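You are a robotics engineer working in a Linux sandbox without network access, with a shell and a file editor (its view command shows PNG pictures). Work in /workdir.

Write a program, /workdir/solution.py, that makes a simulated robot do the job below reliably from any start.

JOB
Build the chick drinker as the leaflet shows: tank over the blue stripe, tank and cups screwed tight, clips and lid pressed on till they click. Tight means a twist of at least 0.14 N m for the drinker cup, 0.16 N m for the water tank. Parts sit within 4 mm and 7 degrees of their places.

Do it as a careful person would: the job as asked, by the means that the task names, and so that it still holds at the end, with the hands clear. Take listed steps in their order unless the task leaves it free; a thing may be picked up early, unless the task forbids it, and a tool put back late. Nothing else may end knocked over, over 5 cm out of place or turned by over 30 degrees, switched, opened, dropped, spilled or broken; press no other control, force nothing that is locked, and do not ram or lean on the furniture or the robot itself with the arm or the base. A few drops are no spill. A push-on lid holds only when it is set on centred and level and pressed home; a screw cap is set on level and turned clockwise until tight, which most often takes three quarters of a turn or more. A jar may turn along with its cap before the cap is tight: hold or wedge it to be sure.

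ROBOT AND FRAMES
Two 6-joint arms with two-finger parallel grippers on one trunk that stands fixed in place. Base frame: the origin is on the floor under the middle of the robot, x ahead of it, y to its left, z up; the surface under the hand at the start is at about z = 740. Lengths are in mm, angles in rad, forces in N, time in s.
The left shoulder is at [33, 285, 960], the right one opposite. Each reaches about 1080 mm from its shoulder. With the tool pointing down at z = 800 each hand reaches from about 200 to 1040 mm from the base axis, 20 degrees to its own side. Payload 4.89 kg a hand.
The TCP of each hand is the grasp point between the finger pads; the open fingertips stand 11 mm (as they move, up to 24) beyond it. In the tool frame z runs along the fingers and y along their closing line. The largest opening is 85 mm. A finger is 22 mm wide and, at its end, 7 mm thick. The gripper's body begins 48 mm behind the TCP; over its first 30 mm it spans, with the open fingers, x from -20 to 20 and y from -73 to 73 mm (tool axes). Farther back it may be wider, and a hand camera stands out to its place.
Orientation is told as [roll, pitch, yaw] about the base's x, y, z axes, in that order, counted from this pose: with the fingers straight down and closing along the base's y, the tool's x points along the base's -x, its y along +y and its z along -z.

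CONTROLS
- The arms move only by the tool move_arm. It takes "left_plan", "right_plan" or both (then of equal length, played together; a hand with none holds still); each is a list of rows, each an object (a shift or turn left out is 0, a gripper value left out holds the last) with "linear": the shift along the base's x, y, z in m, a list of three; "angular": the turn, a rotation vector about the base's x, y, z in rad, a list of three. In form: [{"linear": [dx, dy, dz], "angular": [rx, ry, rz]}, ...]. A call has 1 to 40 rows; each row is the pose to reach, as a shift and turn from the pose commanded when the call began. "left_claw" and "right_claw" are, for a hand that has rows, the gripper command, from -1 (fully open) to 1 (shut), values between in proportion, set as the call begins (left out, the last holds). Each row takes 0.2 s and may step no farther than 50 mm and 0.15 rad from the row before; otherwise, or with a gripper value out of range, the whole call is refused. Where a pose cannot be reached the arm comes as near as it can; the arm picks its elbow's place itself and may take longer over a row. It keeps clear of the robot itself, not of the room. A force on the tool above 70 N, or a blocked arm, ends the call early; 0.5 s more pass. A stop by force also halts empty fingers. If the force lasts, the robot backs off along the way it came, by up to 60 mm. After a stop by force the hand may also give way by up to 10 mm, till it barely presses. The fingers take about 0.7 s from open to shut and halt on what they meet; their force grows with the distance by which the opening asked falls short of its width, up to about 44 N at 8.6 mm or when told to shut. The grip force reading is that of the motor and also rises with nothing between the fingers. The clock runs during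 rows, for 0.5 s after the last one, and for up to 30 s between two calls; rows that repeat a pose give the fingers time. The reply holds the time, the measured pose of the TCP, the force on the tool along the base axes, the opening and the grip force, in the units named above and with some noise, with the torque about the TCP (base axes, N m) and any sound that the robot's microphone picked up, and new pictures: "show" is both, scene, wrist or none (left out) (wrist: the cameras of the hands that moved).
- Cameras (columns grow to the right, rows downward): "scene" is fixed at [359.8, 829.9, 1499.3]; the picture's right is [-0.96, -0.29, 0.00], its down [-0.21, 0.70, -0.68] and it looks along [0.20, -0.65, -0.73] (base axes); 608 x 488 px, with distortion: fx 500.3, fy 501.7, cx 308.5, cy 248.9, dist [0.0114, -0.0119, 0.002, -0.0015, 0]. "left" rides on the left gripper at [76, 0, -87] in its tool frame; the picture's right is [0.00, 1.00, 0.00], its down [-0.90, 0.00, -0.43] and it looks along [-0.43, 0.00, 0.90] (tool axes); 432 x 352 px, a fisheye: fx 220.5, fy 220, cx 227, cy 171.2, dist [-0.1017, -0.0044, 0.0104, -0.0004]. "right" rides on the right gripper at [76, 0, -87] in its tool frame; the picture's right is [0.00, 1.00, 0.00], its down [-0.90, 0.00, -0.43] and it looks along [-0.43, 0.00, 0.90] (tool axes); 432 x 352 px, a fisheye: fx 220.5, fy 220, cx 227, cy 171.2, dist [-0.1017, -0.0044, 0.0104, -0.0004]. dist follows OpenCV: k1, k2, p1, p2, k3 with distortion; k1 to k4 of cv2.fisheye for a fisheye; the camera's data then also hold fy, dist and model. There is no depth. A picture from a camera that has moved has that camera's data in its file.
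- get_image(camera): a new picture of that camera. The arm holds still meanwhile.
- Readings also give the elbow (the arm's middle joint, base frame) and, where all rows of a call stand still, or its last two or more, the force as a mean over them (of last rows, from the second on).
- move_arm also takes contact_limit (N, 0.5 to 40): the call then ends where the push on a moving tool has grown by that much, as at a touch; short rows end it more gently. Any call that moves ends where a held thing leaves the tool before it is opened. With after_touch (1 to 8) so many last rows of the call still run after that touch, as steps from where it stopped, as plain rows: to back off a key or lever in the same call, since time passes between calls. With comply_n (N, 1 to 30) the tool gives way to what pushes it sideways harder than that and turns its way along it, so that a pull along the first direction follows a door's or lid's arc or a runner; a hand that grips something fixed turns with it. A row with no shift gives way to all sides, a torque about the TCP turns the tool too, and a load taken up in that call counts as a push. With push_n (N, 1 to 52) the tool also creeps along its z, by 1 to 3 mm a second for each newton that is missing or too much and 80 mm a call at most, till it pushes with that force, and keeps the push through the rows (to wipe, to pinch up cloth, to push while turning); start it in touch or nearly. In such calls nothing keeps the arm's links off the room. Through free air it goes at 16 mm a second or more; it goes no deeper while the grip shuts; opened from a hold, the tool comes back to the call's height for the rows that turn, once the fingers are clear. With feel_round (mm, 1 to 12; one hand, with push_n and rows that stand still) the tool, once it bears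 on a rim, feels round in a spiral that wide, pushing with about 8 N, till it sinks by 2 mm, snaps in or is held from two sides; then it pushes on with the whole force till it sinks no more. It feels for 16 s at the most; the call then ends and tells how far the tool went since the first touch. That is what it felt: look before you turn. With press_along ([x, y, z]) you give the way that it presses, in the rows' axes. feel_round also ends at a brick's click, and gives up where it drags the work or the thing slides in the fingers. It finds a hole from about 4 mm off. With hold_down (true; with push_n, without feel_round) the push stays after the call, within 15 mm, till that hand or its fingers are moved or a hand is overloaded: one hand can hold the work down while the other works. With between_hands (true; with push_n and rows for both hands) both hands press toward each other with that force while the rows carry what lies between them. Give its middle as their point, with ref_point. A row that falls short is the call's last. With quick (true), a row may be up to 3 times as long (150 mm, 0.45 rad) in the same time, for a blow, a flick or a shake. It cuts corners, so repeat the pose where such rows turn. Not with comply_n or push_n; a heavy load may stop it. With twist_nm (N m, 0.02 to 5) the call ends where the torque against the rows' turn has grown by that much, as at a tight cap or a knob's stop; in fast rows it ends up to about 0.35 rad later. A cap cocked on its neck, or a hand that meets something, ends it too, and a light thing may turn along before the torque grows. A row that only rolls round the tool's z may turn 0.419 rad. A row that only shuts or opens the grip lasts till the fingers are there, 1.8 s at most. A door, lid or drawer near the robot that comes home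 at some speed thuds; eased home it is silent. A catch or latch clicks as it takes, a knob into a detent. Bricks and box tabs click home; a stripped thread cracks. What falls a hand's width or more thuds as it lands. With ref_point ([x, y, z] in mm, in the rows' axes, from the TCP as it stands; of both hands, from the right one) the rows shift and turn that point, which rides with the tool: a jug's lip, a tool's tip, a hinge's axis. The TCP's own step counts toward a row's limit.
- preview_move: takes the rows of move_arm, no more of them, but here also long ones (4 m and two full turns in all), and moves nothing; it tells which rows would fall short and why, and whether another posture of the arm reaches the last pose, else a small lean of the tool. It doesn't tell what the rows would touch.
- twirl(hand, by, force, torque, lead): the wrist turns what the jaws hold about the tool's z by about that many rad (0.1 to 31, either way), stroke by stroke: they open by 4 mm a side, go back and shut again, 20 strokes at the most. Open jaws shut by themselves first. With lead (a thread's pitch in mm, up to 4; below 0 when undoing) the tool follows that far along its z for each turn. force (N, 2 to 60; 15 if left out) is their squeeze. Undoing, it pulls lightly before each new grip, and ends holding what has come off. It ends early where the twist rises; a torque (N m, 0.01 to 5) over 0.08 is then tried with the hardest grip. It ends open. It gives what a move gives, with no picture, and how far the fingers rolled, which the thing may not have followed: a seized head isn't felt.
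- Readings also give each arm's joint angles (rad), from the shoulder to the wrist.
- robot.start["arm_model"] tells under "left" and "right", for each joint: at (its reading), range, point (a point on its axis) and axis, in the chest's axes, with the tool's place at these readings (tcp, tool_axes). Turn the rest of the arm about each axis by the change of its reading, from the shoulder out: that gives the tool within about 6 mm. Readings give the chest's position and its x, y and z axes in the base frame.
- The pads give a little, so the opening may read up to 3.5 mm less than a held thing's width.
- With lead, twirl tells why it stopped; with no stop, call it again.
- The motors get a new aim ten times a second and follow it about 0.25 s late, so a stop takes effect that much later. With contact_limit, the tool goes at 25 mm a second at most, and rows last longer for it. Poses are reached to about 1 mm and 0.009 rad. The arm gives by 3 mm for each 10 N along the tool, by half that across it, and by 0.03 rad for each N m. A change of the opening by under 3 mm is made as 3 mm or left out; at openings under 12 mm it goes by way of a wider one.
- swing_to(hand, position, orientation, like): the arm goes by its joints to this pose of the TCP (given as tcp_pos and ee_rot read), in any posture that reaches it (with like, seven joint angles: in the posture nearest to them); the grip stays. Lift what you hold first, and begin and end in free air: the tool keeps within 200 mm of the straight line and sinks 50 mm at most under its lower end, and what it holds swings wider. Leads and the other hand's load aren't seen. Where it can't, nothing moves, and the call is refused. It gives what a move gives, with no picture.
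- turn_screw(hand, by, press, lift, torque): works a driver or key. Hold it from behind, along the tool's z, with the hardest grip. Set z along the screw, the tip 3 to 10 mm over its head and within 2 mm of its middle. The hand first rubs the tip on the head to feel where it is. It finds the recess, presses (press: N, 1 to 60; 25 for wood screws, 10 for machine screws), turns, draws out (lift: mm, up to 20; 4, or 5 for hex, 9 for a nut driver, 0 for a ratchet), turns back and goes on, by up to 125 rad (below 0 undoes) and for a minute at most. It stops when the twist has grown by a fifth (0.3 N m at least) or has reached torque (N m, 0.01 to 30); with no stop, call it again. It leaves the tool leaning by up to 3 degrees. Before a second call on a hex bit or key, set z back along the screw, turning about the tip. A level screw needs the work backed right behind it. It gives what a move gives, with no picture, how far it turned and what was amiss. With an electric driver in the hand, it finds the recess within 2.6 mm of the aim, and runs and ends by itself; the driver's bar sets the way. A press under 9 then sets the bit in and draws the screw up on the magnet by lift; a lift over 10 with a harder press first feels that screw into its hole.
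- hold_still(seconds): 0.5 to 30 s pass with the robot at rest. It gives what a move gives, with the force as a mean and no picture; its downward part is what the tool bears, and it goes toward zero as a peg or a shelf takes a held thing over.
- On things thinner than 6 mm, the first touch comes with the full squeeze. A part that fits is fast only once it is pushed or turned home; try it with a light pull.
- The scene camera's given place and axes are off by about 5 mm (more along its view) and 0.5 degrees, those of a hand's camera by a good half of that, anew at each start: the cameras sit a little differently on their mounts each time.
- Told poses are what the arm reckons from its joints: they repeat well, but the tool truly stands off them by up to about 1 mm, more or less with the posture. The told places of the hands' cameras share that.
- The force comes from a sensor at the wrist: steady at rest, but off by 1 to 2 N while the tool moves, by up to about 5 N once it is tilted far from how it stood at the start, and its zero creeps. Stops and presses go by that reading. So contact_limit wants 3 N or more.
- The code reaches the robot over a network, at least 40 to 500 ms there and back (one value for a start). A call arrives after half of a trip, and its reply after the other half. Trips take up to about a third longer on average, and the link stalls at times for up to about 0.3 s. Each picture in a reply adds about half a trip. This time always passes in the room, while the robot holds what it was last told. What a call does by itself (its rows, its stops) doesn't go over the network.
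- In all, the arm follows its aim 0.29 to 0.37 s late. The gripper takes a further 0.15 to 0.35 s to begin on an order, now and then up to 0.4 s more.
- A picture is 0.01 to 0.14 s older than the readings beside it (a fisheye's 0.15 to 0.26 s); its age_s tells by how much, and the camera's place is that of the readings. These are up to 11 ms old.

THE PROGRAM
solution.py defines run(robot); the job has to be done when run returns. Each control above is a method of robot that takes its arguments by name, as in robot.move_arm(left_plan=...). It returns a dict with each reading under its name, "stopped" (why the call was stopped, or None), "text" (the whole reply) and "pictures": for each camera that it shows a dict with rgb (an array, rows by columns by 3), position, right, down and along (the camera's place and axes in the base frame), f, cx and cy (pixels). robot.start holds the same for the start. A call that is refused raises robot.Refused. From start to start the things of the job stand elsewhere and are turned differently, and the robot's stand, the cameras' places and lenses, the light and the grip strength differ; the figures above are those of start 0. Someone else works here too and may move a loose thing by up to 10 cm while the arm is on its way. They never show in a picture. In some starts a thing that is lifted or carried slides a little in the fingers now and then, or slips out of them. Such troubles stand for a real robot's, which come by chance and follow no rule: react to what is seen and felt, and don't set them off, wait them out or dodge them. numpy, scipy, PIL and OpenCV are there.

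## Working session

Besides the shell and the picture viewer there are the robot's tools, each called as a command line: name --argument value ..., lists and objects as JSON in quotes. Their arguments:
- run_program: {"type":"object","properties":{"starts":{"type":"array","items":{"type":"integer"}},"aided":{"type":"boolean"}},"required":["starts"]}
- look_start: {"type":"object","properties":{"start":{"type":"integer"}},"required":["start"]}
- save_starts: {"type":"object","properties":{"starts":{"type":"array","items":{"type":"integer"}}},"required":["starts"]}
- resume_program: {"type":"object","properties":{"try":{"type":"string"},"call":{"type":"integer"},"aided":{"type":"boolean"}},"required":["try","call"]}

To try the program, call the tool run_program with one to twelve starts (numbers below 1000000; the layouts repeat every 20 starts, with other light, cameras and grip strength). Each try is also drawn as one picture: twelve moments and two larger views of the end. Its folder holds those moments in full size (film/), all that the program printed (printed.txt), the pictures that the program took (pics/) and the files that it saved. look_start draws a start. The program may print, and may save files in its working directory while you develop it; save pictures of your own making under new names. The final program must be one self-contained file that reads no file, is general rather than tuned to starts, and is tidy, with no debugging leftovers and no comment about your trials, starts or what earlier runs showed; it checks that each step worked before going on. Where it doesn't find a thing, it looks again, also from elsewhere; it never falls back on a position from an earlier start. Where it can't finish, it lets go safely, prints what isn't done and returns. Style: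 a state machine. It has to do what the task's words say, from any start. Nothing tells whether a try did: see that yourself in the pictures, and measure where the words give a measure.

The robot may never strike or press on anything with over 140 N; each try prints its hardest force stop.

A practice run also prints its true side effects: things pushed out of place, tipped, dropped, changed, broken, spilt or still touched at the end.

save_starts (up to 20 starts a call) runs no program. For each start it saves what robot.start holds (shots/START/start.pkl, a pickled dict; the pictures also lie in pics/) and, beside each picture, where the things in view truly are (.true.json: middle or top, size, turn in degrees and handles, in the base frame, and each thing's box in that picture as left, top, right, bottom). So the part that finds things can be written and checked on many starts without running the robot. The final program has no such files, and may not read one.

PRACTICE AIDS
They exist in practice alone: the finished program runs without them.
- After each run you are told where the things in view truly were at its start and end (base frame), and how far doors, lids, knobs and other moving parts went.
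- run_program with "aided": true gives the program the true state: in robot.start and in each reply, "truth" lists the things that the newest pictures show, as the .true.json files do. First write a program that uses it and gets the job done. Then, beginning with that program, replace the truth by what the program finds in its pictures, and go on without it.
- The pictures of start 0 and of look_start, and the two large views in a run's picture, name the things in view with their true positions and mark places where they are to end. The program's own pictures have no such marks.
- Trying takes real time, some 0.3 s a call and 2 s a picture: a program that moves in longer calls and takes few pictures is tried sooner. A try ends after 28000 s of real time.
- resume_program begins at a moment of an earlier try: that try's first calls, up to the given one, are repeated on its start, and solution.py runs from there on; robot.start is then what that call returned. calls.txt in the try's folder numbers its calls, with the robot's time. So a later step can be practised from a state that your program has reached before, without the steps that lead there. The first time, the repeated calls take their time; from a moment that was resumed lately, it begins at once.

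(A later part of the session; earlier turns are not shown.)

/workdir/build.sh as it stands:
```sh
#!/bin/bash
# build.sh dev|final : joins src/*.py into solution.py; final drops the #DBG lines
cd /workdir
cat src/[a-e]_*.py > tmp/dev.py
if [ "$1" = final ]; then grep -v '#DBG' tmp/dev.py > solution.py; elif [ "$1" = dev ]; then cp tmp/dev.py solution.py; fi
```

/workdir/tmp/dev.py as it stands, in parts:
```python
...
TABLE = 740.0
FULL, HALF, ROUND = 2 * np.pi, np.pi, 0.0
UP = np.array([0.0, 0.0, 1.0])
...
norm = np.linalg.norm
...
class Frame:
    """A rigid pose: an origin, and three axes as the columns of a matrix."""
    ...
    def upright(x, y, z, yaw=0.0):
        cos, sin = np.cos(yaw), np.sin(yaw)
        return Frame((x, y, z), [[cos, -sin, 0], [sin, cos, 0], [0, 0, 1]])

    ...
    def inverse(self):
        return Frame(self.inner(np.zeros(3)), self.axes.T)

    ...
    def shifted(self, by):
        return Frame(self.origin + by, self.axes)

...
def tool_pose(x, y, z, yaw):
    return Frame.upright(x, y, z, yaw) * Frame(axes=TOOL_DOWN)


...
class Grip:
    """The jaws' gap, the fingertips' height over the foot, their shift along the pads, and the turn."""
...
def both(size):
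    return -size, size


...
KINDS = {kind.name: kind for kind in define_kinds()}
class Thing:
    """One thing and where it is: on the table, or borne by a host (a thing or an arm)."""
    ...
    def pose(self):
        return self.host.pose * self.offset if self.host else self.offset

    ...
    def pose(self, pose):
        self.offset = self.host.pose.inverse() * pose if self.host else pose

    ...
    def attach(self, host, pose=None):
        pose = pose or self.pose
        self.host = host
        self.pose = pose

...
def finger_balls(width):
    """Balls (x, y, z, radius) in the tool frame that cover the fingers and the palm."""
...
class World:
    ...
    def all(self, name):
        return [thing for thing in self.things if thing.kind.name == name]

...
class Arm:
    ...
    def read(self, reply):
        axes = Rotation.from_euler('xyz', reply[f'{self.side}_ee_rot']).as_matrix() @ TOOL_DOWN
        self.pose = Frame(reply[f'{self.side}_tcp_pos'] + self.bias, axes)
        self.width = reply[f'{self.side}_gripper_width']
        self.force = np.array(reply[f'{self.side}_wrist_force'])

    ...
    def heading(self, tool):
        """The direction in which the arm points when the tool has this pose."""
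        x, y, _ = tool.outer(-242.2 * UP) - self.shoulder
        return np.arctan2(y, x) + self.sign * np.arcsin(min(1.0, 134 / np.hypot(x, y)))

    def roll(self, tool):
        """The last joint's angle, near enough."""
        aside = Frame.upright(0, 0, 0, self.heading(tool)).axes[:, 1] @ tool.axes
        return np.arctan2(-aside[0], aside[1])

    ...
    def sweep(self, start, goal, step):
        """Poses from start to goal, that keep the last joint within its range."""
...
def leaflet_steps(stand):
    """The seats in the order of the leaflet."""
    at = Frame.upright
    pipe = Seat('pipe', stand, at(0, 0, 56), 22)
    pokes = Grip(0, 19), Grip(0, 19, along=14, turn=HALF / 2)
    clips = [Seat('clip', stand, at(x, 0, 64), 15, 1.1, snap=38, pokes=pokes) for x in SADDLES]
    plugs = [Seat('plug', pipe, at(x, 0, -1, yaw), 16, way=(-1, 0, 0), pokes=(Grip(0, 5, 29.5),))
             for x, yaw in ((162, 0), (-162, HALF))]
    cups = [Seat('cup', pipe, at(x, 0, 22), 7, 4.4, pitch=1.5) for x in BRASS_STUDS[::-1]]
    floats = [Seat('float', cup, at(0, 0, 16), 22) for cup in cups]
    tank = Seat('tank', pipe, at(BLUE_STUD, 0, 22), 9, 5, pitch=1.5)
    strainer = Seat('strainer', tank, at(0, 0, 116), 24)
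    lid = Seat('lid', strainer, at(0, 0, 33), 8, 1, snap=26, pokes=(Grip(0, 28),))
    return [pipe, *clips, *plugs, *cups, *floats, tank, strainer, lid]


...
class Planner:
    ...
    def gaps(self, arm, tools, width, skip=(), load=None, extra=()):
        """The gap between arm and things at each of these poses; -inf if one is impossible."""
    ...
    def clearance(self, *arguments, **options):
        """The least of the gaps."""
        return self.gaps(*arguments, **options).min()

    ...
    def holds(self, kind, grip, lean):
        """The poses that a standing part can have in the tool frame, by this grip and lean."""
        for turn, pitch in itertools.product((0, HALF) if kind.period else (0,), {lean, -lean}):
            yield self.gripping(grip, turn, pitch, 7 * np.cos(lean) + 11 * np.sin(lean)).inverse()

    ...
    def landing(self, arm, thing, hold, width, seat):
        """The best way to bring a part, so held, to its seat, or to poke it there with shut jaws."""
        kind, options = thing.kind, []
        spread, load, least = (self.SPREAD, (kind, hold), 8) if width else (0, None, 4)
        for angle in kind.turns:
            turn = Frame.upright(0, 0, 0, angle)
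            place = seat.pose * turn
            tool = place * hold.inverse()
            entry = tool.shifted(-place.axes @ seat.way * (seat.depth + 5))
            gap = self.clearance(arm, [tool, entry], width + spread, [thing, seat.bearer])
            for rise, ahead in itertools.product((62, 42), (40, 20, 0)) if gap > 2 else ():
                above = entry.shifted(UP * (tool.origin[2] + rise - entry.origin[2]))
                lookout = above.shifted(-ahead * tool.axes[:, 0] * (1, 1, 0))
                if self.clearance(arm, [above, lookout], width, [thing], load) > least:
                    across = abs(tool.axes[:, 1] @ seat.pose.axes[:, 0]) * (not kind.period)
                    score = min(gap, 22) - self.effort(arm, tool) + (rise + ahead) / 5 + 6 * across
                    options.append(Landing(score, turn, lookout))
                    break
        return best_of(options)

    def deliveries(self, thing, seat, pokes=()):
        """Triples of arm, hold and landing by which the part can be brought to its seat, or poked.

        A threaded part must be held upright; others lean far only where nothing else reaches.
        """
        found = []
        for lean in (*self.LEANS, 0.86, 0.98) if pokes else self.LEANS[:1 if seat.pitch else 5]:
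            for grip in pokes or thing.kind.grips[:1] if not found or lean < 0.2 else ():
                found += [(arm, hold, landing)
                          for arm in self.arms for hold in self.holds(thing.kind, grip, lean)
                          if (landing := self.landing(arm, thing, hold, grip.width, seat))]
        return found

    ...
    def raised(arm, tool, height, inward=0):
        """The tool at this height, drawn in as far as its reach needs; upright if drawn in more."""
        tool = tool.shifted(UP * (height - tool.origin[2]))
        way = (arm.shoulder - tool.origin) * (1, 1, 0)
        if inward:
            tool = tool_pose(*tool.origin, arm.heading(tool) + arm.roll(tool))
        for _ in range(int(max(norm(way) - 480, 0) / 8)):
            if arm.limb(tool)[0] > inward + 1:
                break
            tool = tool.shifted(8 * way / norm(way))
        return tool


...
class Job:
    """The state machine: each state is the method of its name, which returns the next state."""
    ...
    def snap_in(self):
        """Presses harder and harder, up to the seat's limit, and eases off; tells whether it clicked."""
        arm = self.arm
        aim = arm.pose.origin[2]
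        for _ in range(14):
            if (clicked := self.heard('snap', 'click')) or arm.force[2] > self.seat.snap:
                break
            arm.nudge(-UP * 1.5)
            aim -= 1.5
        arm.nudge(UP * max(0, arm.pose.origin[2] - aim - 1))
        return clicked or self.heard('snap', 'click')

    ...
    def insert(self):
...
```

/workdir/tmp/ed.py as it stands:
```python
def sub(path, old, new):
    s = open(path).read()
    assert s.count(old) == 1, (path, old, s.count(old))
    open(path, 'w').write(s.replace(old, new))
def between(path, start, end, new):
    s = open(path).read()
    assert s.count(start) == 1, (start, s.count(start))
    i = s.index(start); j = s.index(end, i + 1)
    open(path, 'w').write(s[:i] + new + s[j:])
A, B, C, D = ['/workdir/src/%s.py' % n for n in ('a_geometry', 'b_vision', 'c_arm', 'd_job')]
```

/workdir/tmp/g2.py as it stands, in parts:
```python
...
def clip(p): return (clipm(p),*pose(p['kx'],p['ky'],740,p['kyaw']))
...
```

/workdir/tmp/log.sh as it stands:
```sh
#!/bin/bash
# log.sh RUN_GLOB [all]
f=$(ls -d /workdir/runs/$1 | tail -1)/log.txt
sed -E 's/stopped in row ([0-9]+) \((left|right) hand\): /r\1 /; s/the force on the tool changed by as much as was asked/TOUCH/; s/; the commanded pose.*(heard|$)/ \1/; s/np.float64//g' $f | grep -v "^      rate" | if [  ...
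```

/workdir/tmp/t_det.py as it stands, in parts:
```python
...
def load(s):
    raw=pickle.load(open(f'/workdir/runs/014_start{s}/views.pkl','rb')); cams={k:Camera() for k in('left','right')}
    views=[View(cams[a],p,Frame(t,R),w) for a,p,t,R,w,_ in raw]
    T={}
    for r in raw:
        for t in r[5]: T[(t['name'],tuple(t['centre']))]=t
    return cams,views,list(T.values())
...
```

```bash
cd /workdir && tmp/log.sh '028*' all | cut -c1-170 | head -120
```

```text
SURVEY None
PLAN None
TEND clip
  route 1.39 50 [<439.8 -578.8 1059.9 y-0.000 t-0.000>, <437.9 -115.6 1059.9 y-2.949 t-0.000>]
    #1 1558s r <438.7 -338.5 1060.0 y1.733 t-0.003> w0.0 F [-0.5  0.3 -0.9] T [-0.04 -0.05  0.04]  
    #2 1562s r <437.6 -115.9 1060.3 y-2.952 t-0.004> w0.0 F [-0.2  0.1 -0.5] T [-0.02 -0.01  0.05]  
    #3 1565s r <780.8 160.0 908.0 y-3.131 t-0.857> w0.0 F [1.1 0.2 0.2] T [-0.06  0.16  0.01]  
    #4 picture [ 0.15 -0.29  0.13]
  stand 0.68 <833.5 80.3 740.0 y-1.568 t0.000> [-0.05 -0.08 -0.  ]
  truth stand<833.5 80.3 740.0 y-1.568 t0.000> off [-0.54 -0.7  -0.  ] yaw -89.0 tilt 0
    #5 1567s r <806.1 160.2 908.3 y3.141 t-0.859> w0.0 F [ 0.7 -0.1  0.2] T [-0.03  0.13  0.03]  
    #6 1568s r <807.5 160.1 908.5 y3.141 t-0.859> w0.0 F [ 0.7 -0.1  0.1] T [-0.04  0.14  0.02]  
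    #7 1572s r <807.0 160.4 866.9 y3.141 t-0.859> w0.0 F [ 0.6 -0.5  0.4] T [0.03 0.13 0.07] {'contact_limit': 5} 
    #8 1574s r <806.2 159.6 866.2 y-3.132 t-0.866> w0.0 F [ 0.8 -0.4  0.4] T [0.01 0.16 0.07]  
    #9 1575s r <806.6 160.4 867.1 y3.142 t-0.859> w0.0 F [ 1.1 -0.3  0.3] T [0.01 0.16 0.03]  
    #10 1580s r <806.0 160.8 847.3 y3.142 t-0.859> w0.0 F [ 0.5 -0.5  1. ] T [0.03 0.09 0.08] {'contact_limit': 3.5} r24 TOUCH 
    #11 1582s r <805.9 161.0 847.1 y3.141 t-0.860> w0.0 F [ 0.4 -0.2  3.7] T [0.01 0.09 0.06]  
    #12 1583s r <805.8 161.2 846.9 y3.141 t-0.862> w0.0 F [ 0.5 -0.2  5.3] T [0.03 0.09 0.06]  
    #13 1584s r <805.8 161.2 846.9 y3.140 t-0.862> w0.0 F [-1.   0.3  7.1] T [-0.01  0.12  0.01]  
    #14 1585s r <805.8 161.3 846.7 y3.141 t-0.865> w0.0 F [-1.1 -0.4  9.9] T [0.02 0.11 0.07]  
    #15 1586s r <805.8 161.3 846.6 y3.140 t-0.867> w0.0 F [-1.3 -0.6 11.6] T [0.01 0.12 0.05]  
    #16 1588s r <805.7 161.2 846.5 y-3.141 t-0.869> w0.0 F [-1.6 -0.7 12.8] T [0.   0.05 0.04]  
    #17 1589s r <805.7 161.1 846.4 y3.140 t-0.871> w0.0 F [-1.8 -1.1 15.9] T [0.   0.04 0.06]  
    #18 1590s r <805.6 161.1 846.3 y3.139 t-0.873> w0.0 F [-2.  -1.1 17.6] T [0.   0.01 0.05]  
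    #19 1591s r <805.6 161.1 846.2 y3.140 t-0.876> w0.0 F [-2.2 -0.9 20.8] T [-0.03 -0.02  0.01]  
    #20 1592s r <805.6 161.0 846.0 y3.138 t-0.878> w0.0 F [-1.7 -1.3 22.4] T [ 0.   -0.01  0.06]  
    #21 1594s r <805.5 161.0 846.0 y3.141 t-0.881> w0.0 F [-2.2 -1.7 25.4] T [ 0.   -0.09  0.07]  
    #22 1595s r <805.5 161.0 845.9 y3.139 t-0.881> w0.0 F [-2.7 -1.7 27.1] T [-0.01 -0.13  0.08]  
    #23 1596s r <805.4 161.0 845.9 y3.139 t-0.883> w0.0 F [-2.4 -1.9 28.7] T [-0.01 -0.1   0.07]  
    #24 1597s r <805.4 161.0 845.8 y3.139 t-0.887> w0.0 F [-2.8 -2.3 31.8] T [-0.02 -0.12  0.07]  
    #25 1599s r <805.8 161.0 846.6 y3.141 t-0.862> w0.0 F [0.  0.5 4.9] T [0.07 0.07 0.09]  
  tend right lean 0.86 short -0.1 [-0.63 -0.77 -0.57] True
    #26 1600s r <807.3 159.6 864.4 y3.142 t-0.859> w0.0 F [0.3 0.1 0.5] T [-0.05  0.12  0.  ]  
    #27 1602s r <806.7 160.1 909.7 y-3.132 t-0.859> w0.0 F [ 1.3 -0.5 -0.3] T [0.04 0.13 0.06]  
PLAN clip
TEND clip
  route 0.25 230 None
TROUBLE the right arm has no clear way
RECOVER clip
    #28 1604s r <806.4 160.5 977.0 y-3.132 t-0.859> w0.0 F [ 0.1 -0.4  0.4] T [0.02 0.1  0.04]  
PLAN clip
TEND clip
  route 0.25 230 None
TROUBLE the right arm has no clear way
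RECOVER clip
    #29 1607s r <806.6 160.5 1045.1 y-3.132 t-0.859> w0.0 F [0.9 0.  0.1] T [-0.02  0.15  0.  ]  
PLAN clip
TEND clip
  route 0.25 230 None
TROUBLE the right arm has no clear way
RECOVER clip
    #30 1609s r <806.5 160.2 1113.5 y-3.132 t-0.859> w0.0 F [1.3 0.2 0.2] T [-0.04  0.19 -0.02]  
PLAN clip
TEND lid
    #31 1612s r <622.7 -209.0 1112.6 y1.575 t-0.429> w0.0 F [ 0.4  0.3 -0.8] T [-0.1   0.11  0.03]  
    #32 1616s r <439.6 -580.0 1113.1 y0.002 t-0.009> w0.0 F [ 0.3  0.  -1.3] T [-0.02  0.06  0.04]  
    #33 1618s r <439.7 -580.0 1060.2 y-0.005 t-0.007> w0.0 F [ 0.4 -0.1 -0.3] T [-0.01  0.09  0.06]  
    #34 1619s l <439.1 578.6 1080.8 y-0.002 t-0.004> w0.0 F [ 0.3 -0.9 -0.6] T [ 0.16  0.03 -0.03]  
    #35 1623s l <832.8 161.5 1080.4 y-1.567 t-0.004> w0.0 F [ 0.4 -0.2 -0.2] T [0.04 0.03 0.01]  
    #36 picture [ 0.63  0.91 -0.73]
  stand 0.77 <834.4 81.3 740.0 y-1.567 t0.000> [0.77 0.98 0.  ]
  truth stand<834.4 81.3 740.0 y-1.567 t0.000> off [ 0.4   0.29 -0.  ] yaw -89.0 tilt 0
    #37 1625s l <832.8 203.2 1079.5 y-1.567 t-0.004> w0.0 F [ 0.2 -0.3 -0.1] T [ 0.03 -0.01 -0.01]  
    #38 1626s l <833.6 202.4 1079.5 y-1.558 t-0.005> w0.0 F [-0.6 -0.5 -0.4] T [ 0.07 -0.12 -0.01]  
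    #39 1631s l <832.8 202.2 1032.1 y-1.558 t-0.005> w0.0 F [ 0.9 -0.3 -0.6] T [0.06 0.12 0.  ] {'contact_limit': 5} 
    #40 1632s l <833.2 202.9 1031.7 y-1.567 t-0.004> w0.0 F [ 0.7  0.2 -0.5] T [-0.01  0.08  0.  ]  
    #41 1633s l <833.2 203.0 1031.7 y-1.567 t-0.004> w0.0 F [ 0.7  0.  -0.6] T [0.01 0.08 0.  ]  
    #42 1637s l <832.5 202.2 1018.7 y-1.567 t-0.004> w0.0 F [0.2 0.2 0.5] T [-0.02  0.01 -0.01] {'contact_limit': 3.5} r16 TOUCH 
    #43 1638s l <832.5 202.2 1018.7 y-1.567 t-0.004> w0.0 F [-0.1  0.3  2.5] T [-0.02 -0.03 -0.01]  
    #44 1640s l <832.5 202.3 1018.6 y-1.567 t-0.005> w0.0 F [0.  0.8 5.5] T [-0.05  0.   -0.01]  
    #45 1641s l <832.5 202.4 1018.5 y-1.567 t-0.005> w0.0 F [-0.1  0.9  7.4] T [-0.02  0.01 -0.01]  
    #46 1642s l <832.6 202.5 1018.5 y-1.567 t-0.007> w0.0 F [-0.2  0.8 11.2] T [-0.03  0.02 -0.01]  
    #47 1643s l <832.7 202.5 1018.5 y-1.567 t-0.009> w0.0 F [-0.4  0.6 12.9] T [ 0.    0.02 -0.01]  
    #48 1644s l <832.8 202.5 1018.4 y-1.567 t-0.011> w0.0 F [-0.5  0.7 16.6] T [ 0.    0.04 -0.02]  
    #49 1646s l <832.6 202.5 1018.4 y-1.567 t-0.011> w0.0 F [ 0.   0.1 18.2] T [0.05 0.06 0.  ]  
    #50 1647s l <832.8 202.5 1018.3 y-1.567 t-0.012> w0.0 F [-0.4  0.5 21.7] T [ 0.04  0.05 -0.01]  
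    #51 1648s l <832.6 202.5 1018.3 y-1.568 t-0.014> w0.0 F [ 0.   0.5 23.8] T [0.04 0.07 0.  ]  
    #52 1649s l <832.8 202.5 1018.3 y-1.568 t-0.014> w0.0 F [ 0.   0.6 27. ] T [ 0.05  0.13 -0.01]  
    #53 1650s l <832.5 202.4 1018.6 y-1.567 t-0.004> w0.0 F [ 0.5 -0.2  3.3] T [ 0.    0.02 -0.01]  
  tend left lean 0.00 short -0.0 [-0.15 -0.51  0.03] True
    #54 1652s l <833.1 203.3 1029.7 y-1.559 t-0.005> w0.0 F [ 0.7 -0.2 -1.4] T [0.08 0.07 0.  ]  
    #55 1654s l <833.0 201.9 1080.8 y-1.564 t-0.004> w0.0 F [-0.2 -0.1 -0.5] T [ 0.04 -0.05 -0.02]  
PLAN lid
FINISH None
    #56 1655s r <439.9 -579.8 1060.0 y-0.000 t-0.002> w85.1 F [ 0.3 -0.8 -0.6] T [0.1  0.06 0.03]  
    #57 1659s l <439.1 580.1 1081.4 y-0.000 t-0.005> w85.1 F [ 0.4 -0.1 -0.5] T [0.05 0.01 0.01]  
    #58 1660s l <440.5 579.8 1059.5 y-0.003 t-0.007> w85.1 F [0.3 0.5 0.1] T [-0.04  0.02  0.02]  
```

```bash
cd /workdir && tmp/log.sh 022_start49 all | awk '/^TEND/{p=1} /^APPROACH/{p=0} p' | grep -B14 -A3 snap | cut -c1-150 | tail -30; cat > tmp/t_r2.py <<'EOF'
exec(open('/workdir/tmp/t_poke.py').read().split('for x,y in')[0])
view, things, held, d = load('/workdir/runs/028_start49/'+sorted(f for f in os.listdir('/workdir/runs/028_start49') if f.endswith('.pkl'))[0])
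job=Job(R); w=job.world; w.things+=things
seats=leaflet_steps(w.all('stand')[0])
for seat in seats: seat.thing = next((t for t in w.things if t.host and t.kind.name == seat.part and norm(t.pose.origin - seat.pose.origin) < 5), None)
arm=job.arms[0]; arm.pose=view.tool; arm.width=0
q=seats[2]
for a,h,l in job.planner.deliveries(q.thing,q,q.pokes):
    print(a.side,h.lean,l.score,l.lookout,a.roll(l.lookout),[job.planner.clearance(a,[l.lookout.shifted(UP*z)],0).round() for z in range(0,260,30)])
print(arm.pose,[job.planner.clearance(arm,[arm.pose.shifted(UP*z)],0).round() for z in range(0,260,30)])
EOF
python3 tmp/t_r2.py
```

```text
    #518 1363s l <835.2 21.6 909.0 y1.581 t-0.003> w0.0 F [-0.2  0.1  0.3] T [ 0.01 -0.04  0.01]  
    #519 picture [ 0.8   0.47 -0.65]
  stand 0.73 <834.4 81.0 740.0 y-1.560 t0.000> [ 0.11 -0.31  0.  ]
  truth stand<834.4 81.0 740.0 y-1.560 t0.000> off [ 0.39  0.01 -0.  ] yaw -89.0 tilt 0
  truth tank<832.5 202.7 818.0 y0.798 t0.000> off [ 0.54  0.68 -0.  ] yaw -60.0 tilt 0
    #520 1364s l <835.3 0.5 907.7 y1.581 t-0.002> w0.0 F [ 0.2 -0.4  0.1] T [0.06 0.03 0.01]  
    #521 1366s l <835.3 1.6 867.2 y1.581 t-0.003> w0.0 F [ 0.   0.  -0.3] T [ 0.03 -0.02  0.  ]  
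    #522 1367s l <835.2 0.1 866.3 y1.581 t-0.007> w0.0 F [0.2 0.4 0. ] T [-0.06  0.01  0.01]  
    #523 1372s l <835.2 0.3 847.9 y1.581 t-0.007> w0.0 F [ 0.1 -0.2  1.3] T [ 0.02 -0.01  0.  ] {'contact_limit': 3.5} r22 TOUCH 
    #524 1373s l <835.2 0.3 847.9 y1.581 t-0.007> w0.0 F [-0.4 -0.1  3.1] T [ 0.01 -0.08  0.  ]  
    #525 1374s l <835.3 0.3 847.7 y1.581 t-0.004> w0.0 F [-0.2  0.   6.2] T [0.03 0.01 0.  ]  
    #526 1376s l <835.4 0.3 847.7 y1.581 t-0.004> w0.0 F [-0.6  0.3  8.1] T [ 0.01 -0.01  0.  ]  
    #527 1377s l <835.5 0.2 847.6 y1.581 t-0.004> w0.0 F [-1.6  0.5 11.5] T [ 0.06  0.01 -0.01]  
    #528 1378s l <835.2 0.4 847.5 y1.581 t-0.002> w0.0 F [ 0.  -0.2 13. ] T [-0.03 -0.02  0.  ]  
    #529 1379s l <835.2 0.5 846.6 y1.581 t-0.004> w0.0 F [-3.   1.5 15.2] T [ 0.01 -0.04 -0.02]   heard: snap
  tend left lean 0.00 short 0.0 True
    #530 1380s l <835.3 1.3 858.6 y1.581 t-0.000> w0.0 F [-0.2  0.2 -0.7] T [ 0.   -0.04 -0.02]  
    #531 1382s l <835.3 1.2 908.5 y1.581 t-0.000> w0.0 F [ 0.7 -0.2 -0.7] T [ 0.05  0.08 -0.03]  
right 0.0 12.596482980319692 <833.6 20.3 908.6 y1.573 t-0.000> 1.206889409427233 [np.float64(10.0), np.float64(39.0), np.float64(-inf), np.float64(-inf), np.float64(-inf), np.float64(-inf), np.float64(-inf), np.float64(-inf), np.float64(-inf)]
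right 0.0 12.596482980319692 <833.6 20.3 908.6 y1.573 t-0.000> 1.206889409427233 [np.float64(10.0), np.float64(39.0), np.float64(-inf), np.float64(-inf), np.float64(-inf), np.float64(-inf), np.float64(-inf), np.float64(-inf), np.float64(-inf)]
left 0.0 15.531442824118395 <833.7 -19.7 908.6 y-1.568 t-0.000> -1.202749961629299 [np.float64(11.0), np.float64(39.0), np.float64(-inf), np.float64(-inf), np.float64(-inf), np.float64(-inf), np.float64(-inf), np.float64(-inf), np.float64(-inf)]
left 0.0 15.531442824118393 <833.7 -19.7 908.6 y-1.568 t-0.000> -1.2027499616292991 [np.float64(11.0), np.float64(39.0), np.float64(-inf), np.float64(-inf), np.float64(-inf), np.float64(-inf), np.float64(-inf), np.float64(-inf), np.float64(-inf)]
right 0.11999999999999877 14.863180567030792 <778.0 0.2 909.7 y-3.139 t-0.120> 2.765743447425846 [np.float64(44.0), np.float64(64.0), np.float64(87.0), np.float64(108.0), np.float64(136.0), np.float64(162.0), np.float64(178.0), np.float64(192.0), np.float64(-inf)]
right 0.11999999999999877 13.281378434157313 <857.4 0.4 909.7 y0.002 t-0.120> -0.34221917966643456 [np.float64(32.0), np.float64(51.0), np.float64(77.0), np.float64(-inf), np.float64(-inf), np.float64(-inf), np.float64(-inf), np.float64(-inf), np.float64(-inf)]
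left 0.11999999999999877 9.169665048868177 <778.0 0.2 909.7 y-3.139 t-0.120> -2.761176271985108 [np.float64(44.0), np.float64(64.0), np.float64(87.0), np.float64(108.0), np.float64(136.0), np.float64(162.0), np.float64(178.0), np.float64(192.0), np.float64(-inf)]
left 0.11999999999999877 19.14057508406641 <857.4 0.4 909.7 y0.002 t-0.120> 0.34638674412448994 [np.float64(32.0), np.float64(51.0), np.float64(77.0), np.float64(-inf), np.float64(-inf), np.float64(-inf), np.float64(-inf), np.float64(-inf), np.float64(-inf)]
<780.9 159.7 908.1 y-3.131 t-0.857> [np.float64(18.0), np.float64(18.0), np.float64(18.0), np.float64(22.0), np.float64(39.0), np.float64(61.0), np.float64(84.0), np.float64(111.0), np.float64(133.0)]
```

View /workdir/runs/028_start49/film.png

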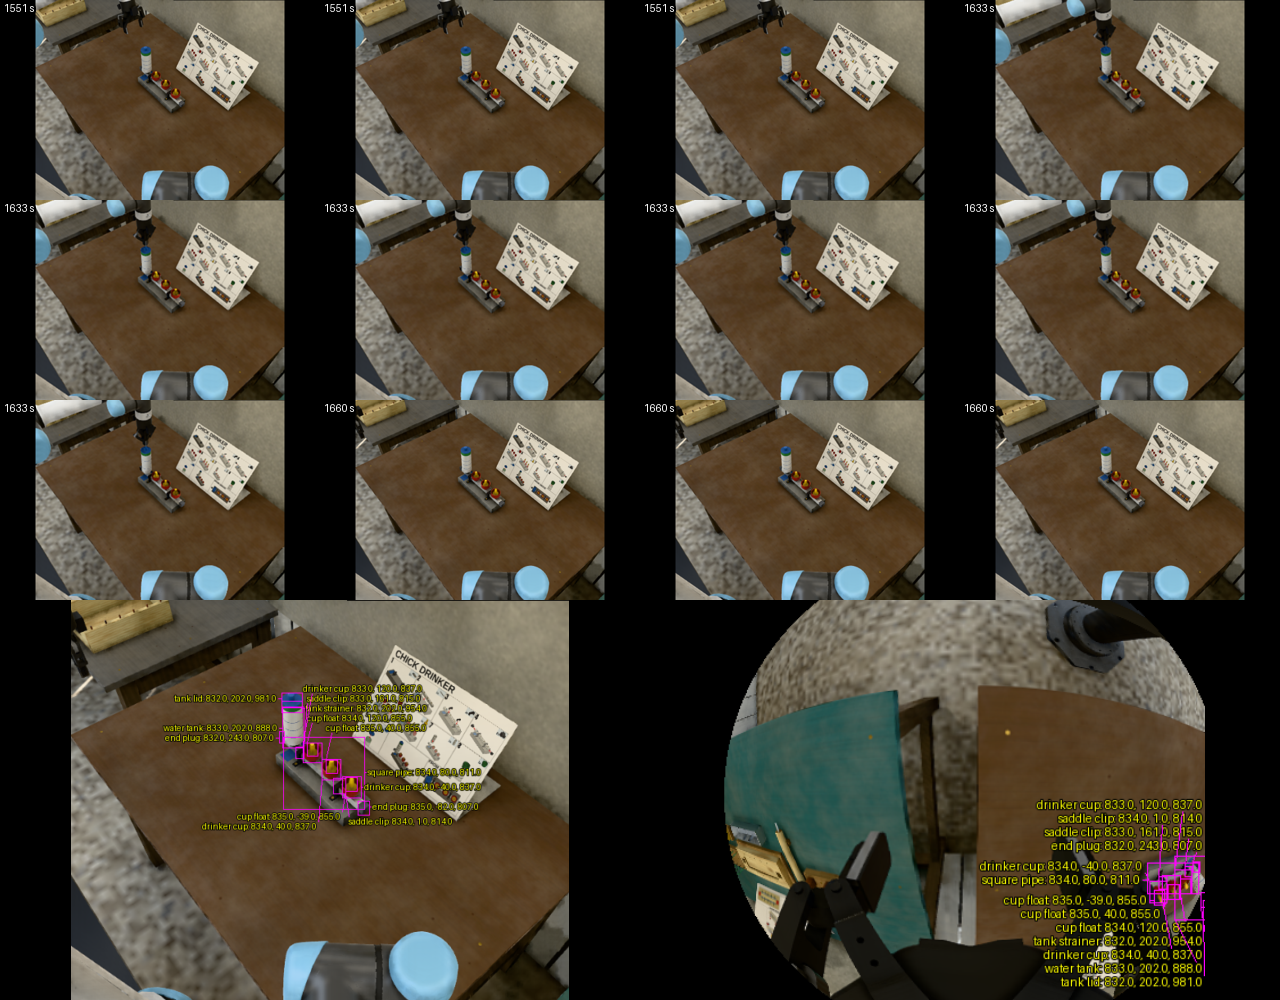

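```bash
cd /workdir && cat >> tmp/t_r2.py <<'EOF'
goal=job.planner.deliveries(q.thing,q,q.pokes)[0][2].lookout
arm.pose=Frame((806.7,160.1,909.7),arm.pose.axes)
P=job.planner
for inward in (0,50,130):
  for height in (940,1000,1060,1120):
    c=[P.raised(arm,t,height,inward) for t in (arm.pose,goal)]
    print(inward,height,c)
    for a,b in ((arm.pose,c[0]),(c[0],c[1]),(c[1],goal)):
        print('    ',P.gaps(arm,arm.sweep(a,b,30),0).round())
EOF
python3 tmp/t_r2.py | tail -49
```

```text
<780.9 159.7 908.1 y-3.131 t-0.857> [np.float64(18.0), np.float64(18.0), np.float64(18.0), np.float64(22.0), np.float64(39.0), np.float64(61.0), np.float64(84.0), np.float64(111.0), np.float64(133.0)]
0 940 [<806.7 160.1 940.0 y-3.131 t-0.857>, <826.7 16.3 940.0 y1.573 t-0.000>]
     [5. 5.]
     [-inf -inf -inf -inf -inf -inf -inf -inf -inf -inf -inf -inf -inf -inf -inf]
     [25. 10.]
0 1000 [<806.7 160.1 1000.0 y-3.131 t-0.857>, <812.7 8.4 1000.0 y1.573 t-0.000>]
     [ 5.  5.  5. 10.]
     [-inf -inf -inf -inf -inf -inf -inf -inf -inf -inf -inf -inf -inf -inf -inf]
     [79. 56. 32. 10.]
0 1060 [<806.7 160.1 1060.0 y-3.131 t-0.857>, <791.9 -3.4 1060.0 y1.573 t-0.000>]
     [ 5.  5.  6. 16. 34. 52.]
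     [-inf -inf -inf -inf -inf -inf -inf -inf -inf -inf -inf -inf -inf -inf -inf]
     [140. 114.  87.  61.  35.  10.]
0 1120 [<806.7 160.1 1120.0 y-3.131 t-0.857>, <764.1 -19.3 1120.0 y1.573 t-0.000>]
     [  5.   5.   7.  19.  38.  58.  82. 107.]
     [-inf -inf -inf -inf -inf -inf -inf -inf -inf -inf -inf -inf -inf -inf -inf]
     [192. 174. 147. 120.  92.  64.  37.  10.]
50 940 [<440.3 -124.6 940.0 y-2.949 t-0.000>, <784.9 -7.4 940.0 y1.573 t-0.000>]
     [-inf -inf -inf -inf -inf -inf -inf -inf -inf -inf -inf -inf -inf -inf -inf -inf]
     [302. 283. 266. 250. 235. 219. 195. 172. 150. 128. 107.  89.  74.  59.]
     [45. 25. 10.]
50 1000 [<440.3 -124.6 1000.0 y-2.949 t-0.000>, <764.1 -19.3 1000.0 y1.573 t-0.000>]
     [-inf -inf -inf -inf -inf -inf -inf -inf -inf -inf -inf -inf -inf -inf -inf -inf]
     [331. 314. 299. 285. 265. 244. 223. 204. 186. 168. 151. 135. 122. 112.]
     [95. 76. 54. 31. 10.]
50 1060 [<440.3 -124.6 1060.0 y-2.949 t-0.000>, <743.2 -31.1 1060.0 y1.573 t-0.000>]
     [-inf -inf -inf -inf -inf -inf -inf -inf -inf -inf -inf -inf -inf -inf -inf -inf -inf]
     [373. 358. 341. 322. 304. 286. 268. 251. 235. 220. 206. 193. 183. 174.]
     [154. 130. 106.  84.  59.  33.  10.]
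50 1120 [<440.3 -124.6 1120.0 y-2.949 t-0.000>, <715.4 -47.0 1120.0 y1.573 t-0.000>]
     [-inf -inf -inf -inf -inf -inf -inf -inf -inf -inf -inf -inf -inf -inf -inf -inf -inf]
     [414. 397. 381. 364. 349. 333. 319. 305. 292. 279. 268. 257. 248. 240.]
     [218. 191. 164. 138. 113.  89.  62.  35.  10.]
130 940 [<440.3 -124.6 940.0 y-2.949 t-0.000>, <479.0 -181.5 940.0 y1.573 t-0.000>]
     [-inf -inf -inf -inf -inf -inf -inf -inf -inf -inf -inf -inf -inf -inf -inf -inf]
     [315. 316. 319. 324. 329. 335. 333. 330. 328. 326. 325. 324. 322. 322.]
     [306. 279. 253. 226. 200. 174. 150. 126. 103.  79.  58.  42.  27.  10.]
130 1000 [<440.3 -124.6 1000.0 y-2.949 t-0.000>, <479.0 -181.5 1000.0 y1.573 t-0.000>]
     [-inf -inf -inf -inf -inf -inf -inf -inf -inf -inf -inf -inf -inf -inf -inf -inf]
     [349. 350. 352. 355. 360. 362. 361. 360. 358. 357. 356. 355. 353. 352.]
     [332. 303. 275. 248. 220. 194. 166. 139. 113.  89.  67.  49.  30.  10.]
130 1060 [<440.3 -124.6 1060.0 y-2.949 t-0.000>, <479.0 -181.5 1060.0 y1.573 t-0.000>]
     [-inf -inf -inf -inf -inf -inf -inf -inf -inf -inf -inf -inf -inf -inf -inf -inf -inf]
     [387. 388. 390. 393. 393. 392. 391. 390. 389. 388. 387. 386. 385. 384.]
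     [363. 335. 307. 278. 251. 223. 196. 169. 143. 118.  94.  72.  51.  30.  10.]
130 1120 [<440.3 -124.6 1120.0 y-2.949 t-0.000>, <479.0 -181.5 1120.0 y1.573 t-0.000>]
     [-inf -inf -inf -inf -inf -inf -inf -inf -inf -inf -inf -inf -inf -inf -inf -inf -inf]
     [429. 428. 426. 425. 424. 423. 422. 421. 421. 420. 420. 419. 417. 415.]
     [395. 367. 339. 311. 283. 255. 228. 201. 175. 149. 124.  98.  74.  54.  31.  10.]
```

```bash
cd /workdir && python3 - <<'EOF'
import sys; sys.path.insert(0,'tmp')
from ed import *
sub(C,"Grip(0, 19, along=14, turn=HALF / 2)","Grip(0, 19, along=5, turn=HALF / 2)")
sub(C,"(*self.LEANS, 0.86, 0.98) if pokes","(*self.LEANS, 1.0, 1.2) if pokes")
sub(C,'''            tool = tool_pose(*tool.origin, arm.heading(tool) + arm.roll(tool))
''','''            roll = np.clip(arm.roll(tool), *both(2.8 - inward / 200))
            tool = tool_pose(*tool.origin, arm.heading(tool_pose(*tool.origin, 0)) + roll)
''')
sub(D,"        for _ in range(14):\n            if (clicked","        for _ in range(20):\n            if (clicked")
EOF
./build.sh; python3 tmp/t_poke.py | grep lid; python3 tmp/mk_resume.py 022_start49 s611_seat_lid.pkl "job.doubt('clip')"
```

```text
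685 130 lid ['clip NONE', 'clip r lean 0.00 gap 2.8 (0.1s)', 'plug r lean 0.00 gap 30.4 (0.0s)', 'plug l lean 0.25 gap 13.2 (0.0s)', 'lid l lean 0.00 gap 36.5 (0.1s)']
835 80 lid ['clip NONE', 'clip r lean 0.00 gap 2.8 (0.1s)', 'plug r lean 0.00 gap 30.4 (0.0s)', 'plug l lean 0.25 gap 13.2 (0.0s)', 'lid l lean 0.00 gap 36.5 (0.1s)']
835 235 lid ['clip NONE', 'clip l lean 0.00 gap 2.8 (0.0s)', 'plug l lean 0.00 gap 19.6 (0.0s)', 'plug l lean 0.25 gap 13.2 (0.0s)', 'lid l lean 0.00 gap 36.5 (0.1s)']
735 80 lid ['clip NONE', 'clip r lean 0.00 gap 2.8 (0.1s)', 'plug r lean 0.00 gap 30.4 (0.0s)', 'plug l lean 0.25 gap 13.2 (0.0s)', 'lid l lean 0.00 gap 36.5 (0.1s)']
672 225 lid ['clip NONE', 'clip r lean 0.00 gap 2.8 (0.1s)', 'plug r lean 0.00 gap 30.4 (0.0s)', 'plug l lean 0.25 gap 13.2 (0.0s)', 'lid l lean 0.00 gap 36.5 (0.1s)']
684 280 lid ['clip NONE', 'clip l lean 0.00 gap 2.8 (0.1s)', 'plug r lean 0.00 gap 30.4 (0.0s)', 'plug l lean 0.25 gap 13.2 (0.0s)', 'lid l lean 0.00 gap 36.5 (0.1s)']
```

resume_program --try "022_start49" --call 620 --aided true

```text
start 49: the program ran to its end; ended at 1607 s after 31 calls; force stops 0; side effects: none; picture: runs/029_start49/film.png
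truly, at the start (base frame, mm): square pipe middle [601.0, 21.0, 755.0], turned 16.0 degrees; end plug middle [592.0, 170.0, 752.0], turned -37.0 degrees; end plug middle [605.0, 339.0, 752.0], turned -27.0 degrees; cup float middle [670.0, 125.0, 761.0], turned -112.0 degrees; cup float middle [816.0, -221.0, 761.0], turned 77.0 degrees; cup float middle [785.0, -164.0, 761.0], turned -89.0 degrees; tank strainer middle [833.0, -300.0, 760.0], turned -102.0 degrees; saddle clip middle [723.0, 212.0, 749.0], turned -145.0 degrees; saddle clip middle [925.0, 172.0, 749.0], turned 74.0 degrees; drinker cup middle [963.0, 99.0, 759.0], turned -73.0 degrees; drinker cup middle [715.0, -388.0, 759.0], turned 23.0 degrees; drinker cup middle [978.0, -316.0, 759.0], turned -179.0 degrees; water tank middle [698.0, -188.0, 810.0], turned -110.0 degrees; tank lid middle [984.0, 304.0, 754.0], turned 144.0 degrees; drinker stand middle [835.0, 80.0, 779.0], turned -90.0 degrees
truly, at the end (base frame, mm): square pipe middle [833.0, 80.0, 811.0], turned -90.0 degrees; end plug middle [835.0, -82.0, 807.0], turned -90.0 degrees; end plug middle [832.0, 243.0, 807.0], turned 90.0 degrees; cup float middle [834.0, 40.0, 855.0], turned -139.0 degrees; cup float middle [834.0, 120.0, 855.0], turned 36.0 degrees; cup float middle [835.0, -39.0, 855.0], turned -105.0 degrees; tank strainer middle [832.0, 202.0, 954.0], turned -41.0 degrees; saddle clip middle [833.0, 161.0, 815.0], turned -88.0 degrees; saddle clip middle [834.0, 1.0, 814.0], turned 91.0 degrees; drinker cup middle [834.0, 40.0, 837.0], turned -80.0 degrees; drinker cup middle [834.0, -40.0, 837.0], turned 68.0 degrees; drinker cup middle [833.0, 120.0, 837.0], turned -150.0 degrees; water tank middle [833.0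, 202.0, 888.0], turned -60.0 degrees; tank lid middle [832.0, 202.0, 981.0], turned 100.0 degrees
Not done: clip.
```

```bash
cd /workdir && tmp/log.sh '029*' all | cut -c1-170 | head -45
```

```text
SURVEY None
PLAN None
TEND clip
PLAN clip
TEND clip
PLAN clip
TEND clip
PLAN clip
TEND clip
    #1 1559s r <791.8 -3.4 1059.5 y1.571 t-0.006> w0.0 F [-0.3 -0.2 -0.5] T [ 0.02 -0.03  0.03]  
    #2 1561s r <833.7 19.9 909.1 y1.571 t-0.003> w0.0 F [ 0.1  0.4 -0.1] T [-0.07  0.03  0.04]  
    #3 picture [0.48 0.11 0.33]
  stand 0.77 <833.6 81.2 740.0 y-1.566 t0.000> [0.24 0.83 0.  ]
  truth stand<833.6 81.2 740.0 y-1.566 t0.000> off [-0.38  0.22 -0.  ] yaw -89.0 tilt 0
    #4 1563s r <834.1 1.1 910.0 y1.581 t-0.006> w0.0 F [-0.4  0.4 -0.7] T [-0.07 -0.03  0.03]  
    #5 1564s r <834.0 1.2 908.5 y1.571 t-0.004> w0.0 F [-0.5  0.3 -0.6] T [-0.05 -0.05  0.04]  
    #6 1568s r <833.8 1.2 867.5 y1.571 t-0.004> w0.0 F [-0.3  0.3 -1. ] T [-0.04 -0.03  0.05] {'contact_limit': 5} 
    #7 1570s r <833.8 1.3 866.2 y1.578 t-0.007> w0.0 F [-0.3  0.5 -0.7] T [-0.08 -0.02  0.04]  
    #8 1571s r <833.9 1.0 866.2 y1.578 t-0.007> w0.0 F [-0.8  0.3 -0.3] T [-0.05 -0.09  0.05]  
    #9 1576s r <834.9 1.3 847.1 y1.578 t-0.007> w0.0 F [-0.2  0.   1. ] T [-0.02 -0.02  0.04] {'contact_limit': 3.5} r22 TOUCH 
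    #10 1577s r <834.8 1.4 847.1 y1.578 t-0.007> w0.0 F [0.1 0.1 2.8] T [-0.01  0.02  0.05]  
    #11 1578s r <834.8 1.4 847.0 y1.578 t-0.005> w0.0 F [-0.7 -0.7  6.3] T [-0.01  0.04  0.04]  
    #12 1580s r <834.8 1.4 847.0 y1.578 t-0.005> w0.0 F [-0.9 -0.3  8.3] T [-0.08  0.03  0.05]  
    #13 1581s r <834.9 1.4 847.0 y1.578 t-0.006> w0.0 F [-1.7 -0.9 11.5] T [-0.05  0.04  0.04]  
    #14 1582s r <835.0 1.4 847.0 y1.578 t-0.006> w0.0 F [-1.5 -1.1 13.2] T [-0.03  0.09  0.05]  
    #15 1583s r <835.0 1.3 846.9 y1.580 t-0.011> w0.0 F [-0.7  0.5 15.8] T [-0.03  0.03  0.05]  
    #16 1584s r <835.0 1.3 846.9 y1.580 t-0.011> w0.0 F [-0.7  0.5 17.3] T [-0.01  0.04  0.05]  
    #17 1586s r <835.1 1.2 846.9 y1.580 t-0.012> w0.0 F [-1.9 -0.1 21.2] T [-0.02  0.02  0.05]  
    #18 1587s r <835.1 1.2 846.8 y1.580 t-0.012> w0.0 F [-0.5 -1.3 22.1] T [-0.05  0.    0.06]  
    #19 1588s r <835.2 1.3 846.8 y1.580 t-0.014> w0.0 F [-1.4 -1.5 26.2] T [-0.07  0.07  0.06]  
    #20 1589s r <835.2 1.2 846.8 y1.578 t-0.014> w0.0 F [-1.9 -1.6 27.9] T [-0.13  0.06  0.06]  
    #21 1590s r <835.3 1.2 846.8 y1.578 t-0.014> w0.0 F [-2.1 -2.2 31.1] T [-0.08  0.07  0.04]  
    #22 1592s r <835.4 1.3 846.6 y1.578 t-0.017> w0.0 F [-2.4 -2.3 32.4] T [-0.08  0.08  0.05]  
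    #23 1593s r <835.7 1.3 846.5 y1.578 t-0.017> w0.0 F [-3.3 -3.  36.1] T [-0.07  0.1   0.07]  
    #24 1594s r <835.9 1.2 846.5 y1.579 t-0.017> w0.0 F [-3.9 -2.9 37.6] T [-0.13  0.1   0.07]  
    #25 1595s r <836.3 1.0 846.8 y1.578 t-0.018> w0.0 F [-3.9 -3.  39.5] T [-0.14  0.14  0.05]  
    #26 1597s r <835.1 1.2 847.2 y1.578 t-0.006> w0.0 F [ 2.7 -0.9  2.5] T [0.05 0.07 0.06]  
  tend right lean 0.00 short 0.6 [ 0.01 -1.1  -0.63] True
    #27 1598s r <833.3 1.3 865.2 y1.569 t-0.004> w0.0 F [ 0.2  0.  -0.8] T [-0.01  0.05  0.03]  
    #28 1600s r <833.7 1.0 908.4 y1.578 t-0.003> w0.0 F [ 0.3  0.  -0.9] T [-0.01  0.06  0.03]  
PLAN clip
FINISH None
    #29 1601s r <799.1 -18.1 1060.0 y1.578 t-0.004> w85.1 F [ 0.2 -0.3 -0.5] T [0.04 0.05 0.04]  
    #30 1606s r <439.4 -580.2 1060.2 y0.002 t-0.004> w85.1 F [ 0.4  0.  -0.9] T [0.01 0.07 0.05]  
    #31 1607s l <440.3 579.8 1060.1 y-0.002 t-0.005> w85.1 F [-0.3 -0.3 -0.1] T [ 0.05 -0.06 -0.02]  
```

```bash
cd /workdir && cat > tmp/t_poke2.py <<'EOF'
exec(open('/workdir/tmp/t_poke.py').read().split('for x,y in')[0])
for x,y in ((685,231),(835,80),(835,235)):
    job=Job(R); w=job.world
    stand=Thing(KINDS['stand'],Frame.upright(x,y,TABLE,-HALF/2)); w.things.append(stand)
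    seats=leaflet_steps(stand)
    for n,s in enumerate(seats):
        t=Thing(KINDS[s.part],s.pose); t.attach(s.bearer); s.thing=t; w.things.append(t)
    q=seats[1]
    for arm in job.arms:
      for aside in (3,6,9):
        out=[]
        for lean in (1.0,1.1,1.2,1.3):
            best=[]
            for hold in job.planner.holds(q.thing.kind,Grip(0,19,aside,HALF/2),lean):
              for turn in (0,HALF):
                tool=(q.pose*Frame.upright(0,0,0,turn)*hold.inverse())
                best.append([job.planner.clearance(arm,[tool.shifted(UP*h)],0,[q.thing,q.bearer]) for h in (0,20,42)])
            out.append('%.2f %s'%(lean,np.round(max(best),1)))
        print(x,y,arm.side,aside,*out)
print(finger_balls(0)[:22])
EOF
python3 tmp/t_poke2.py
```

```text
685 231 right 3 1.00 [0.1 0.1 0.1] 1.10 [2.4 2.4 2.4] 1.20 [3.5 3.6 3.6] 1.30 [3.7 3.7 3.7]
685 231 right 6 1.00 [2.8 2.8 2.8] 1.10 [4. 4. 4.] 1.20 [4.2 4.2 4.2] 1.30 [4.4 4.4 4.4]
685 231 right 9 1.00 [4.6 4.6 4.6] 1.10 [4.8 4.8 4.8] 1.20 [5.1 5.1 5.1] 1.30 [5.1 5.3 5.3]
685 231 left 3 1.00 [0.1 0.1 0.1] 1.10 [2.4 2.4 2.4] 1.20 [3.5 3.6 3.6] 1.30 [-inf  3.7  3.7]
685 231 left 6 1.00 [2.8 2.8 2.8] 1.10 [4. 4. 4.] 1.20 [4.2 4.2 4.2] 1.30 [-inf  4.4  4.4]
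685 231 left 9 1.00 [4.6 4.6 4.6] 1.10 [4.8 4.8 4.8] 1.20 [5.1 5.1 5.1] 1.30 [-inf  5.3  5.3]
835 80 right 3 1.00 [0.1 0.1 0.1] 1.10 [2.4 2.4 2.4] 1.20 [3.5 3.6 3.6] 1.30 [-inf  3.7  3.7]
835 80 right 6 1.00 [2.8 2.8 2.8] 1.10 [4. 4. 4.] 1.20 [4.2 4.2 4.2] 1.30 [-inf  4.4  4.4]
835 80 right 9 1.00 [4.6 4.6 4.6] 1.10 [4.8 4.8 4.8] 1.20 [5.1 5.1 5.1] 1.30 [-inf  5.3  5.3]
835 80 left 3 1.00 [0.1 0.1 0.1] 1.10 [2.4 2.4 2.4] 1.20 [3.5 3.6 3.6] 1.30 [-inf  3.7  3.7]
835 80 left 6 1.00 [2.8 2.8 2.8] 1.10 [4. 4. 4.] 1.20 [4.2 4.2 4.2] 1.30 [-inf  4.4  4.4]
835 80 left 9 1.00 [4.6 4.6 4.6] 1.10 [4.8 4.8 4.8] 1.20 [5.1 5.1 5.1] 1.30 [-inf  5.3  5.3]
835 235 right 3 1.00 [-inf -inf -inf] 1.10 [-inf -inf -inf] 1.20 [-inf -inf -inf] 1.30 [-inf -inf -inf]
835 235 right 6 1.00 [-inf -inf -inf] 1.10 [-inf -inf -inf] 1.20 [-inf -inf -inf] 1.30 [-inf -inf -inf]
835 235 right 9 1.00 [-inf -inf -inf] 1.10 [-inf -inf -inf] 1.20 [-inf -inf -inf] 1.30 [-inf -inf -inf]
835 235 left 3 1.00 [0.1 0.1 0.1] 1.10 [2.4 2.4 2.4] 1.20 [3.5 3.6 3.6] 1.30 [-inf  3.7  3.7]
835 235 left 6 1.00 [2.8 2.8 2.8] 1.10 [4. 4. 4.] 1.20 [4.2 4.2 4.2] 1.30 [-inf  4.4  4.4]
835 235 left 9 1.00 [4.6 4.6 4.6] 1.10 [4.8 4.8 4.8] 1.20 [5.1 5.1 5.1] 1.30 [-inf  5.3  5.3]
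[[ -7.     3.5   19.1    5.  ]
 [  0.     3.5   19.1    5.  ]
 [  7.     3.5   19.1    5.  ]
 [ -6.     5.5   10.6    6.5 ]
 [ -6.     5.5    1.6    6.5 ]
 [ -6.     5.5   -7.4    6.5 ]
 [  6.     5.5   10.6    6.5 ]
 [  6.     5.5    1.6    6.5 ]
 [  6.     5.5   -7.4    6.5 ]
 [ -7.     8.   -21.4    9.5 ]
 [ -7.    17.   -23.4    9.5 ]
 [ -7.    26.   -23.4    9.5 ]
 [ -7.    34.33 -37.93   9.5 ]
 [ -7.    42.67 -52.47   9.5 ]
 [ -7.    51.   -67.     9.5 ]
 [  7.     8.   -21.4    9.5 ]
 [  7.    17.   -23.4    9.5 ]
 [  7.    26.   -23.4    9.5 ]
 [  7.    34.33 -37.93   9.5 ]
 [  7.    42.67 -52.47   9.5 ]
 [  7.    51.   -67.     9.5 ]
 [  0.    10.   -54.2   21.  ]]
```

```bash
cd /workdir && python3 - <<'EOF'
import sys; sys.path.insert(0,'tmp')
from ed import *
sub(C,"(0, None, 4)","(0, None, 3)")
EOF
./build.sh; python3 tmp/t_poke.py | grep lid | cut -c1-60; python3 tmp/mk_resume.py 022_start49 s611_seat_lid.pkl "job.doubt('clip')"
```

```text
685 130 lid ['clip l lean 1.20 gap 3.9 (0.2s)', 'clip r lean
835 80 lid ['clip l lean 1.20 gap 3.9 (0.2s)', 'clip r lean 
835 235 lid ['clip l lean 1.20 gap 3.9 (0.2s)', 'clip l lean
735 80 lid ['clip l lean 1.20 gap 3.9 (0.3s)', 'clip r lean 
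672 225 lid ['clip l lean 1.20 gap 3.9 (0.2s)', 'clip r lean
684 280 lid ['clip l lean 1.20 gap 3.9 (0.2s)', 'clip l lean
```

resume_program --try "022_start49" --call 620 --aided true

```text
start 49: the program ran to its end; ended at 1642 s after 49 calls; force stops 0; side effects: none; picture: runs/030_start49/film.png
truly, at the start (base frame, mm): square pipe middle [601.0, 21.0, 755.0], turned 16.0 degrees; end plug middle [592.0, 170.0, 752.0], turned -37.0 degrees; end plug middle [605.0, 339.0, 752.0], turned -27.0 degrees; cup float middle [670.0, 125.0, 761.0], turned -112.0 degrees; cup float middle [816.0, -221.0, 761.0], turned 77.0 degrees; cup float middle [785.0, -164.0, 761.0], turned -89.0 degrees; tank strainer middle [833.0, -300.0, 760.0], turned -102.0 degrees; saddle clip middle [723.0, 212.0, 749.0], turned -145.0 degrees; saddle clip middle [925.0, 172.0, 749.0], turned 74.0 degrees; drinker cup middle [963.0, 99.0, 759.0], turned -73.0 degrees; drinker cup middle [715.0, -388.0, 759.0], turned 23.0 degrees; drinker cup middle [978.0, -316.0, 759.0], turned -179.0 degrees; water tank middle [698.0, -188.0, 810.0], turned -110.0 degrees; tank lid middle [984.0, 304.0, 754.0], turned 144.0 degrees; drinker stand middle [835.0, 80.0, 779.0], turned -90.0 degrees
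truly, at the end (base frame, mm): square pipe middle [833.0, 80.0, 811.0], turned -90.0 degrees; end plug middle [835.0, -82.0, 807.0], turned -90.0 degrees; end plug middle [832.0, 243.0, 807.0], turned 90.0 degrees; cup float middle [834.0, 40.0, 855.0], turned -139.0 degrees; cup float middle [834.0, 120.0, 855.0], turned 36.0 degrees; cup float middle [835.0, -39.0, 855.0], turned -105.0 degrees; tank strainer middle [832.0, 202.0, 954.0], turned -41.0 degrees; saddle clip middle [833.0, 161.0, 814.0], turned -88.0 degrees; saddle clip middle [834.0, 1.0, 814.0], turned 91.0 degrees; drinker cup middle [834.0, 40.0, 837.0], turned -80.0 degrees; drinker cup middle [834.0, -40.0, 837.0], turned 68.0 degrees; drinker cup middle [833.0, 120.0, 837.0], turned -150.0 degrees; water tank middle [833.0, 202.0, 888.0], turned -60.0 degrees; tank lid middle [832.0, 202.0, 981.0], turned 100.0 degrees
The drinker is built.
```

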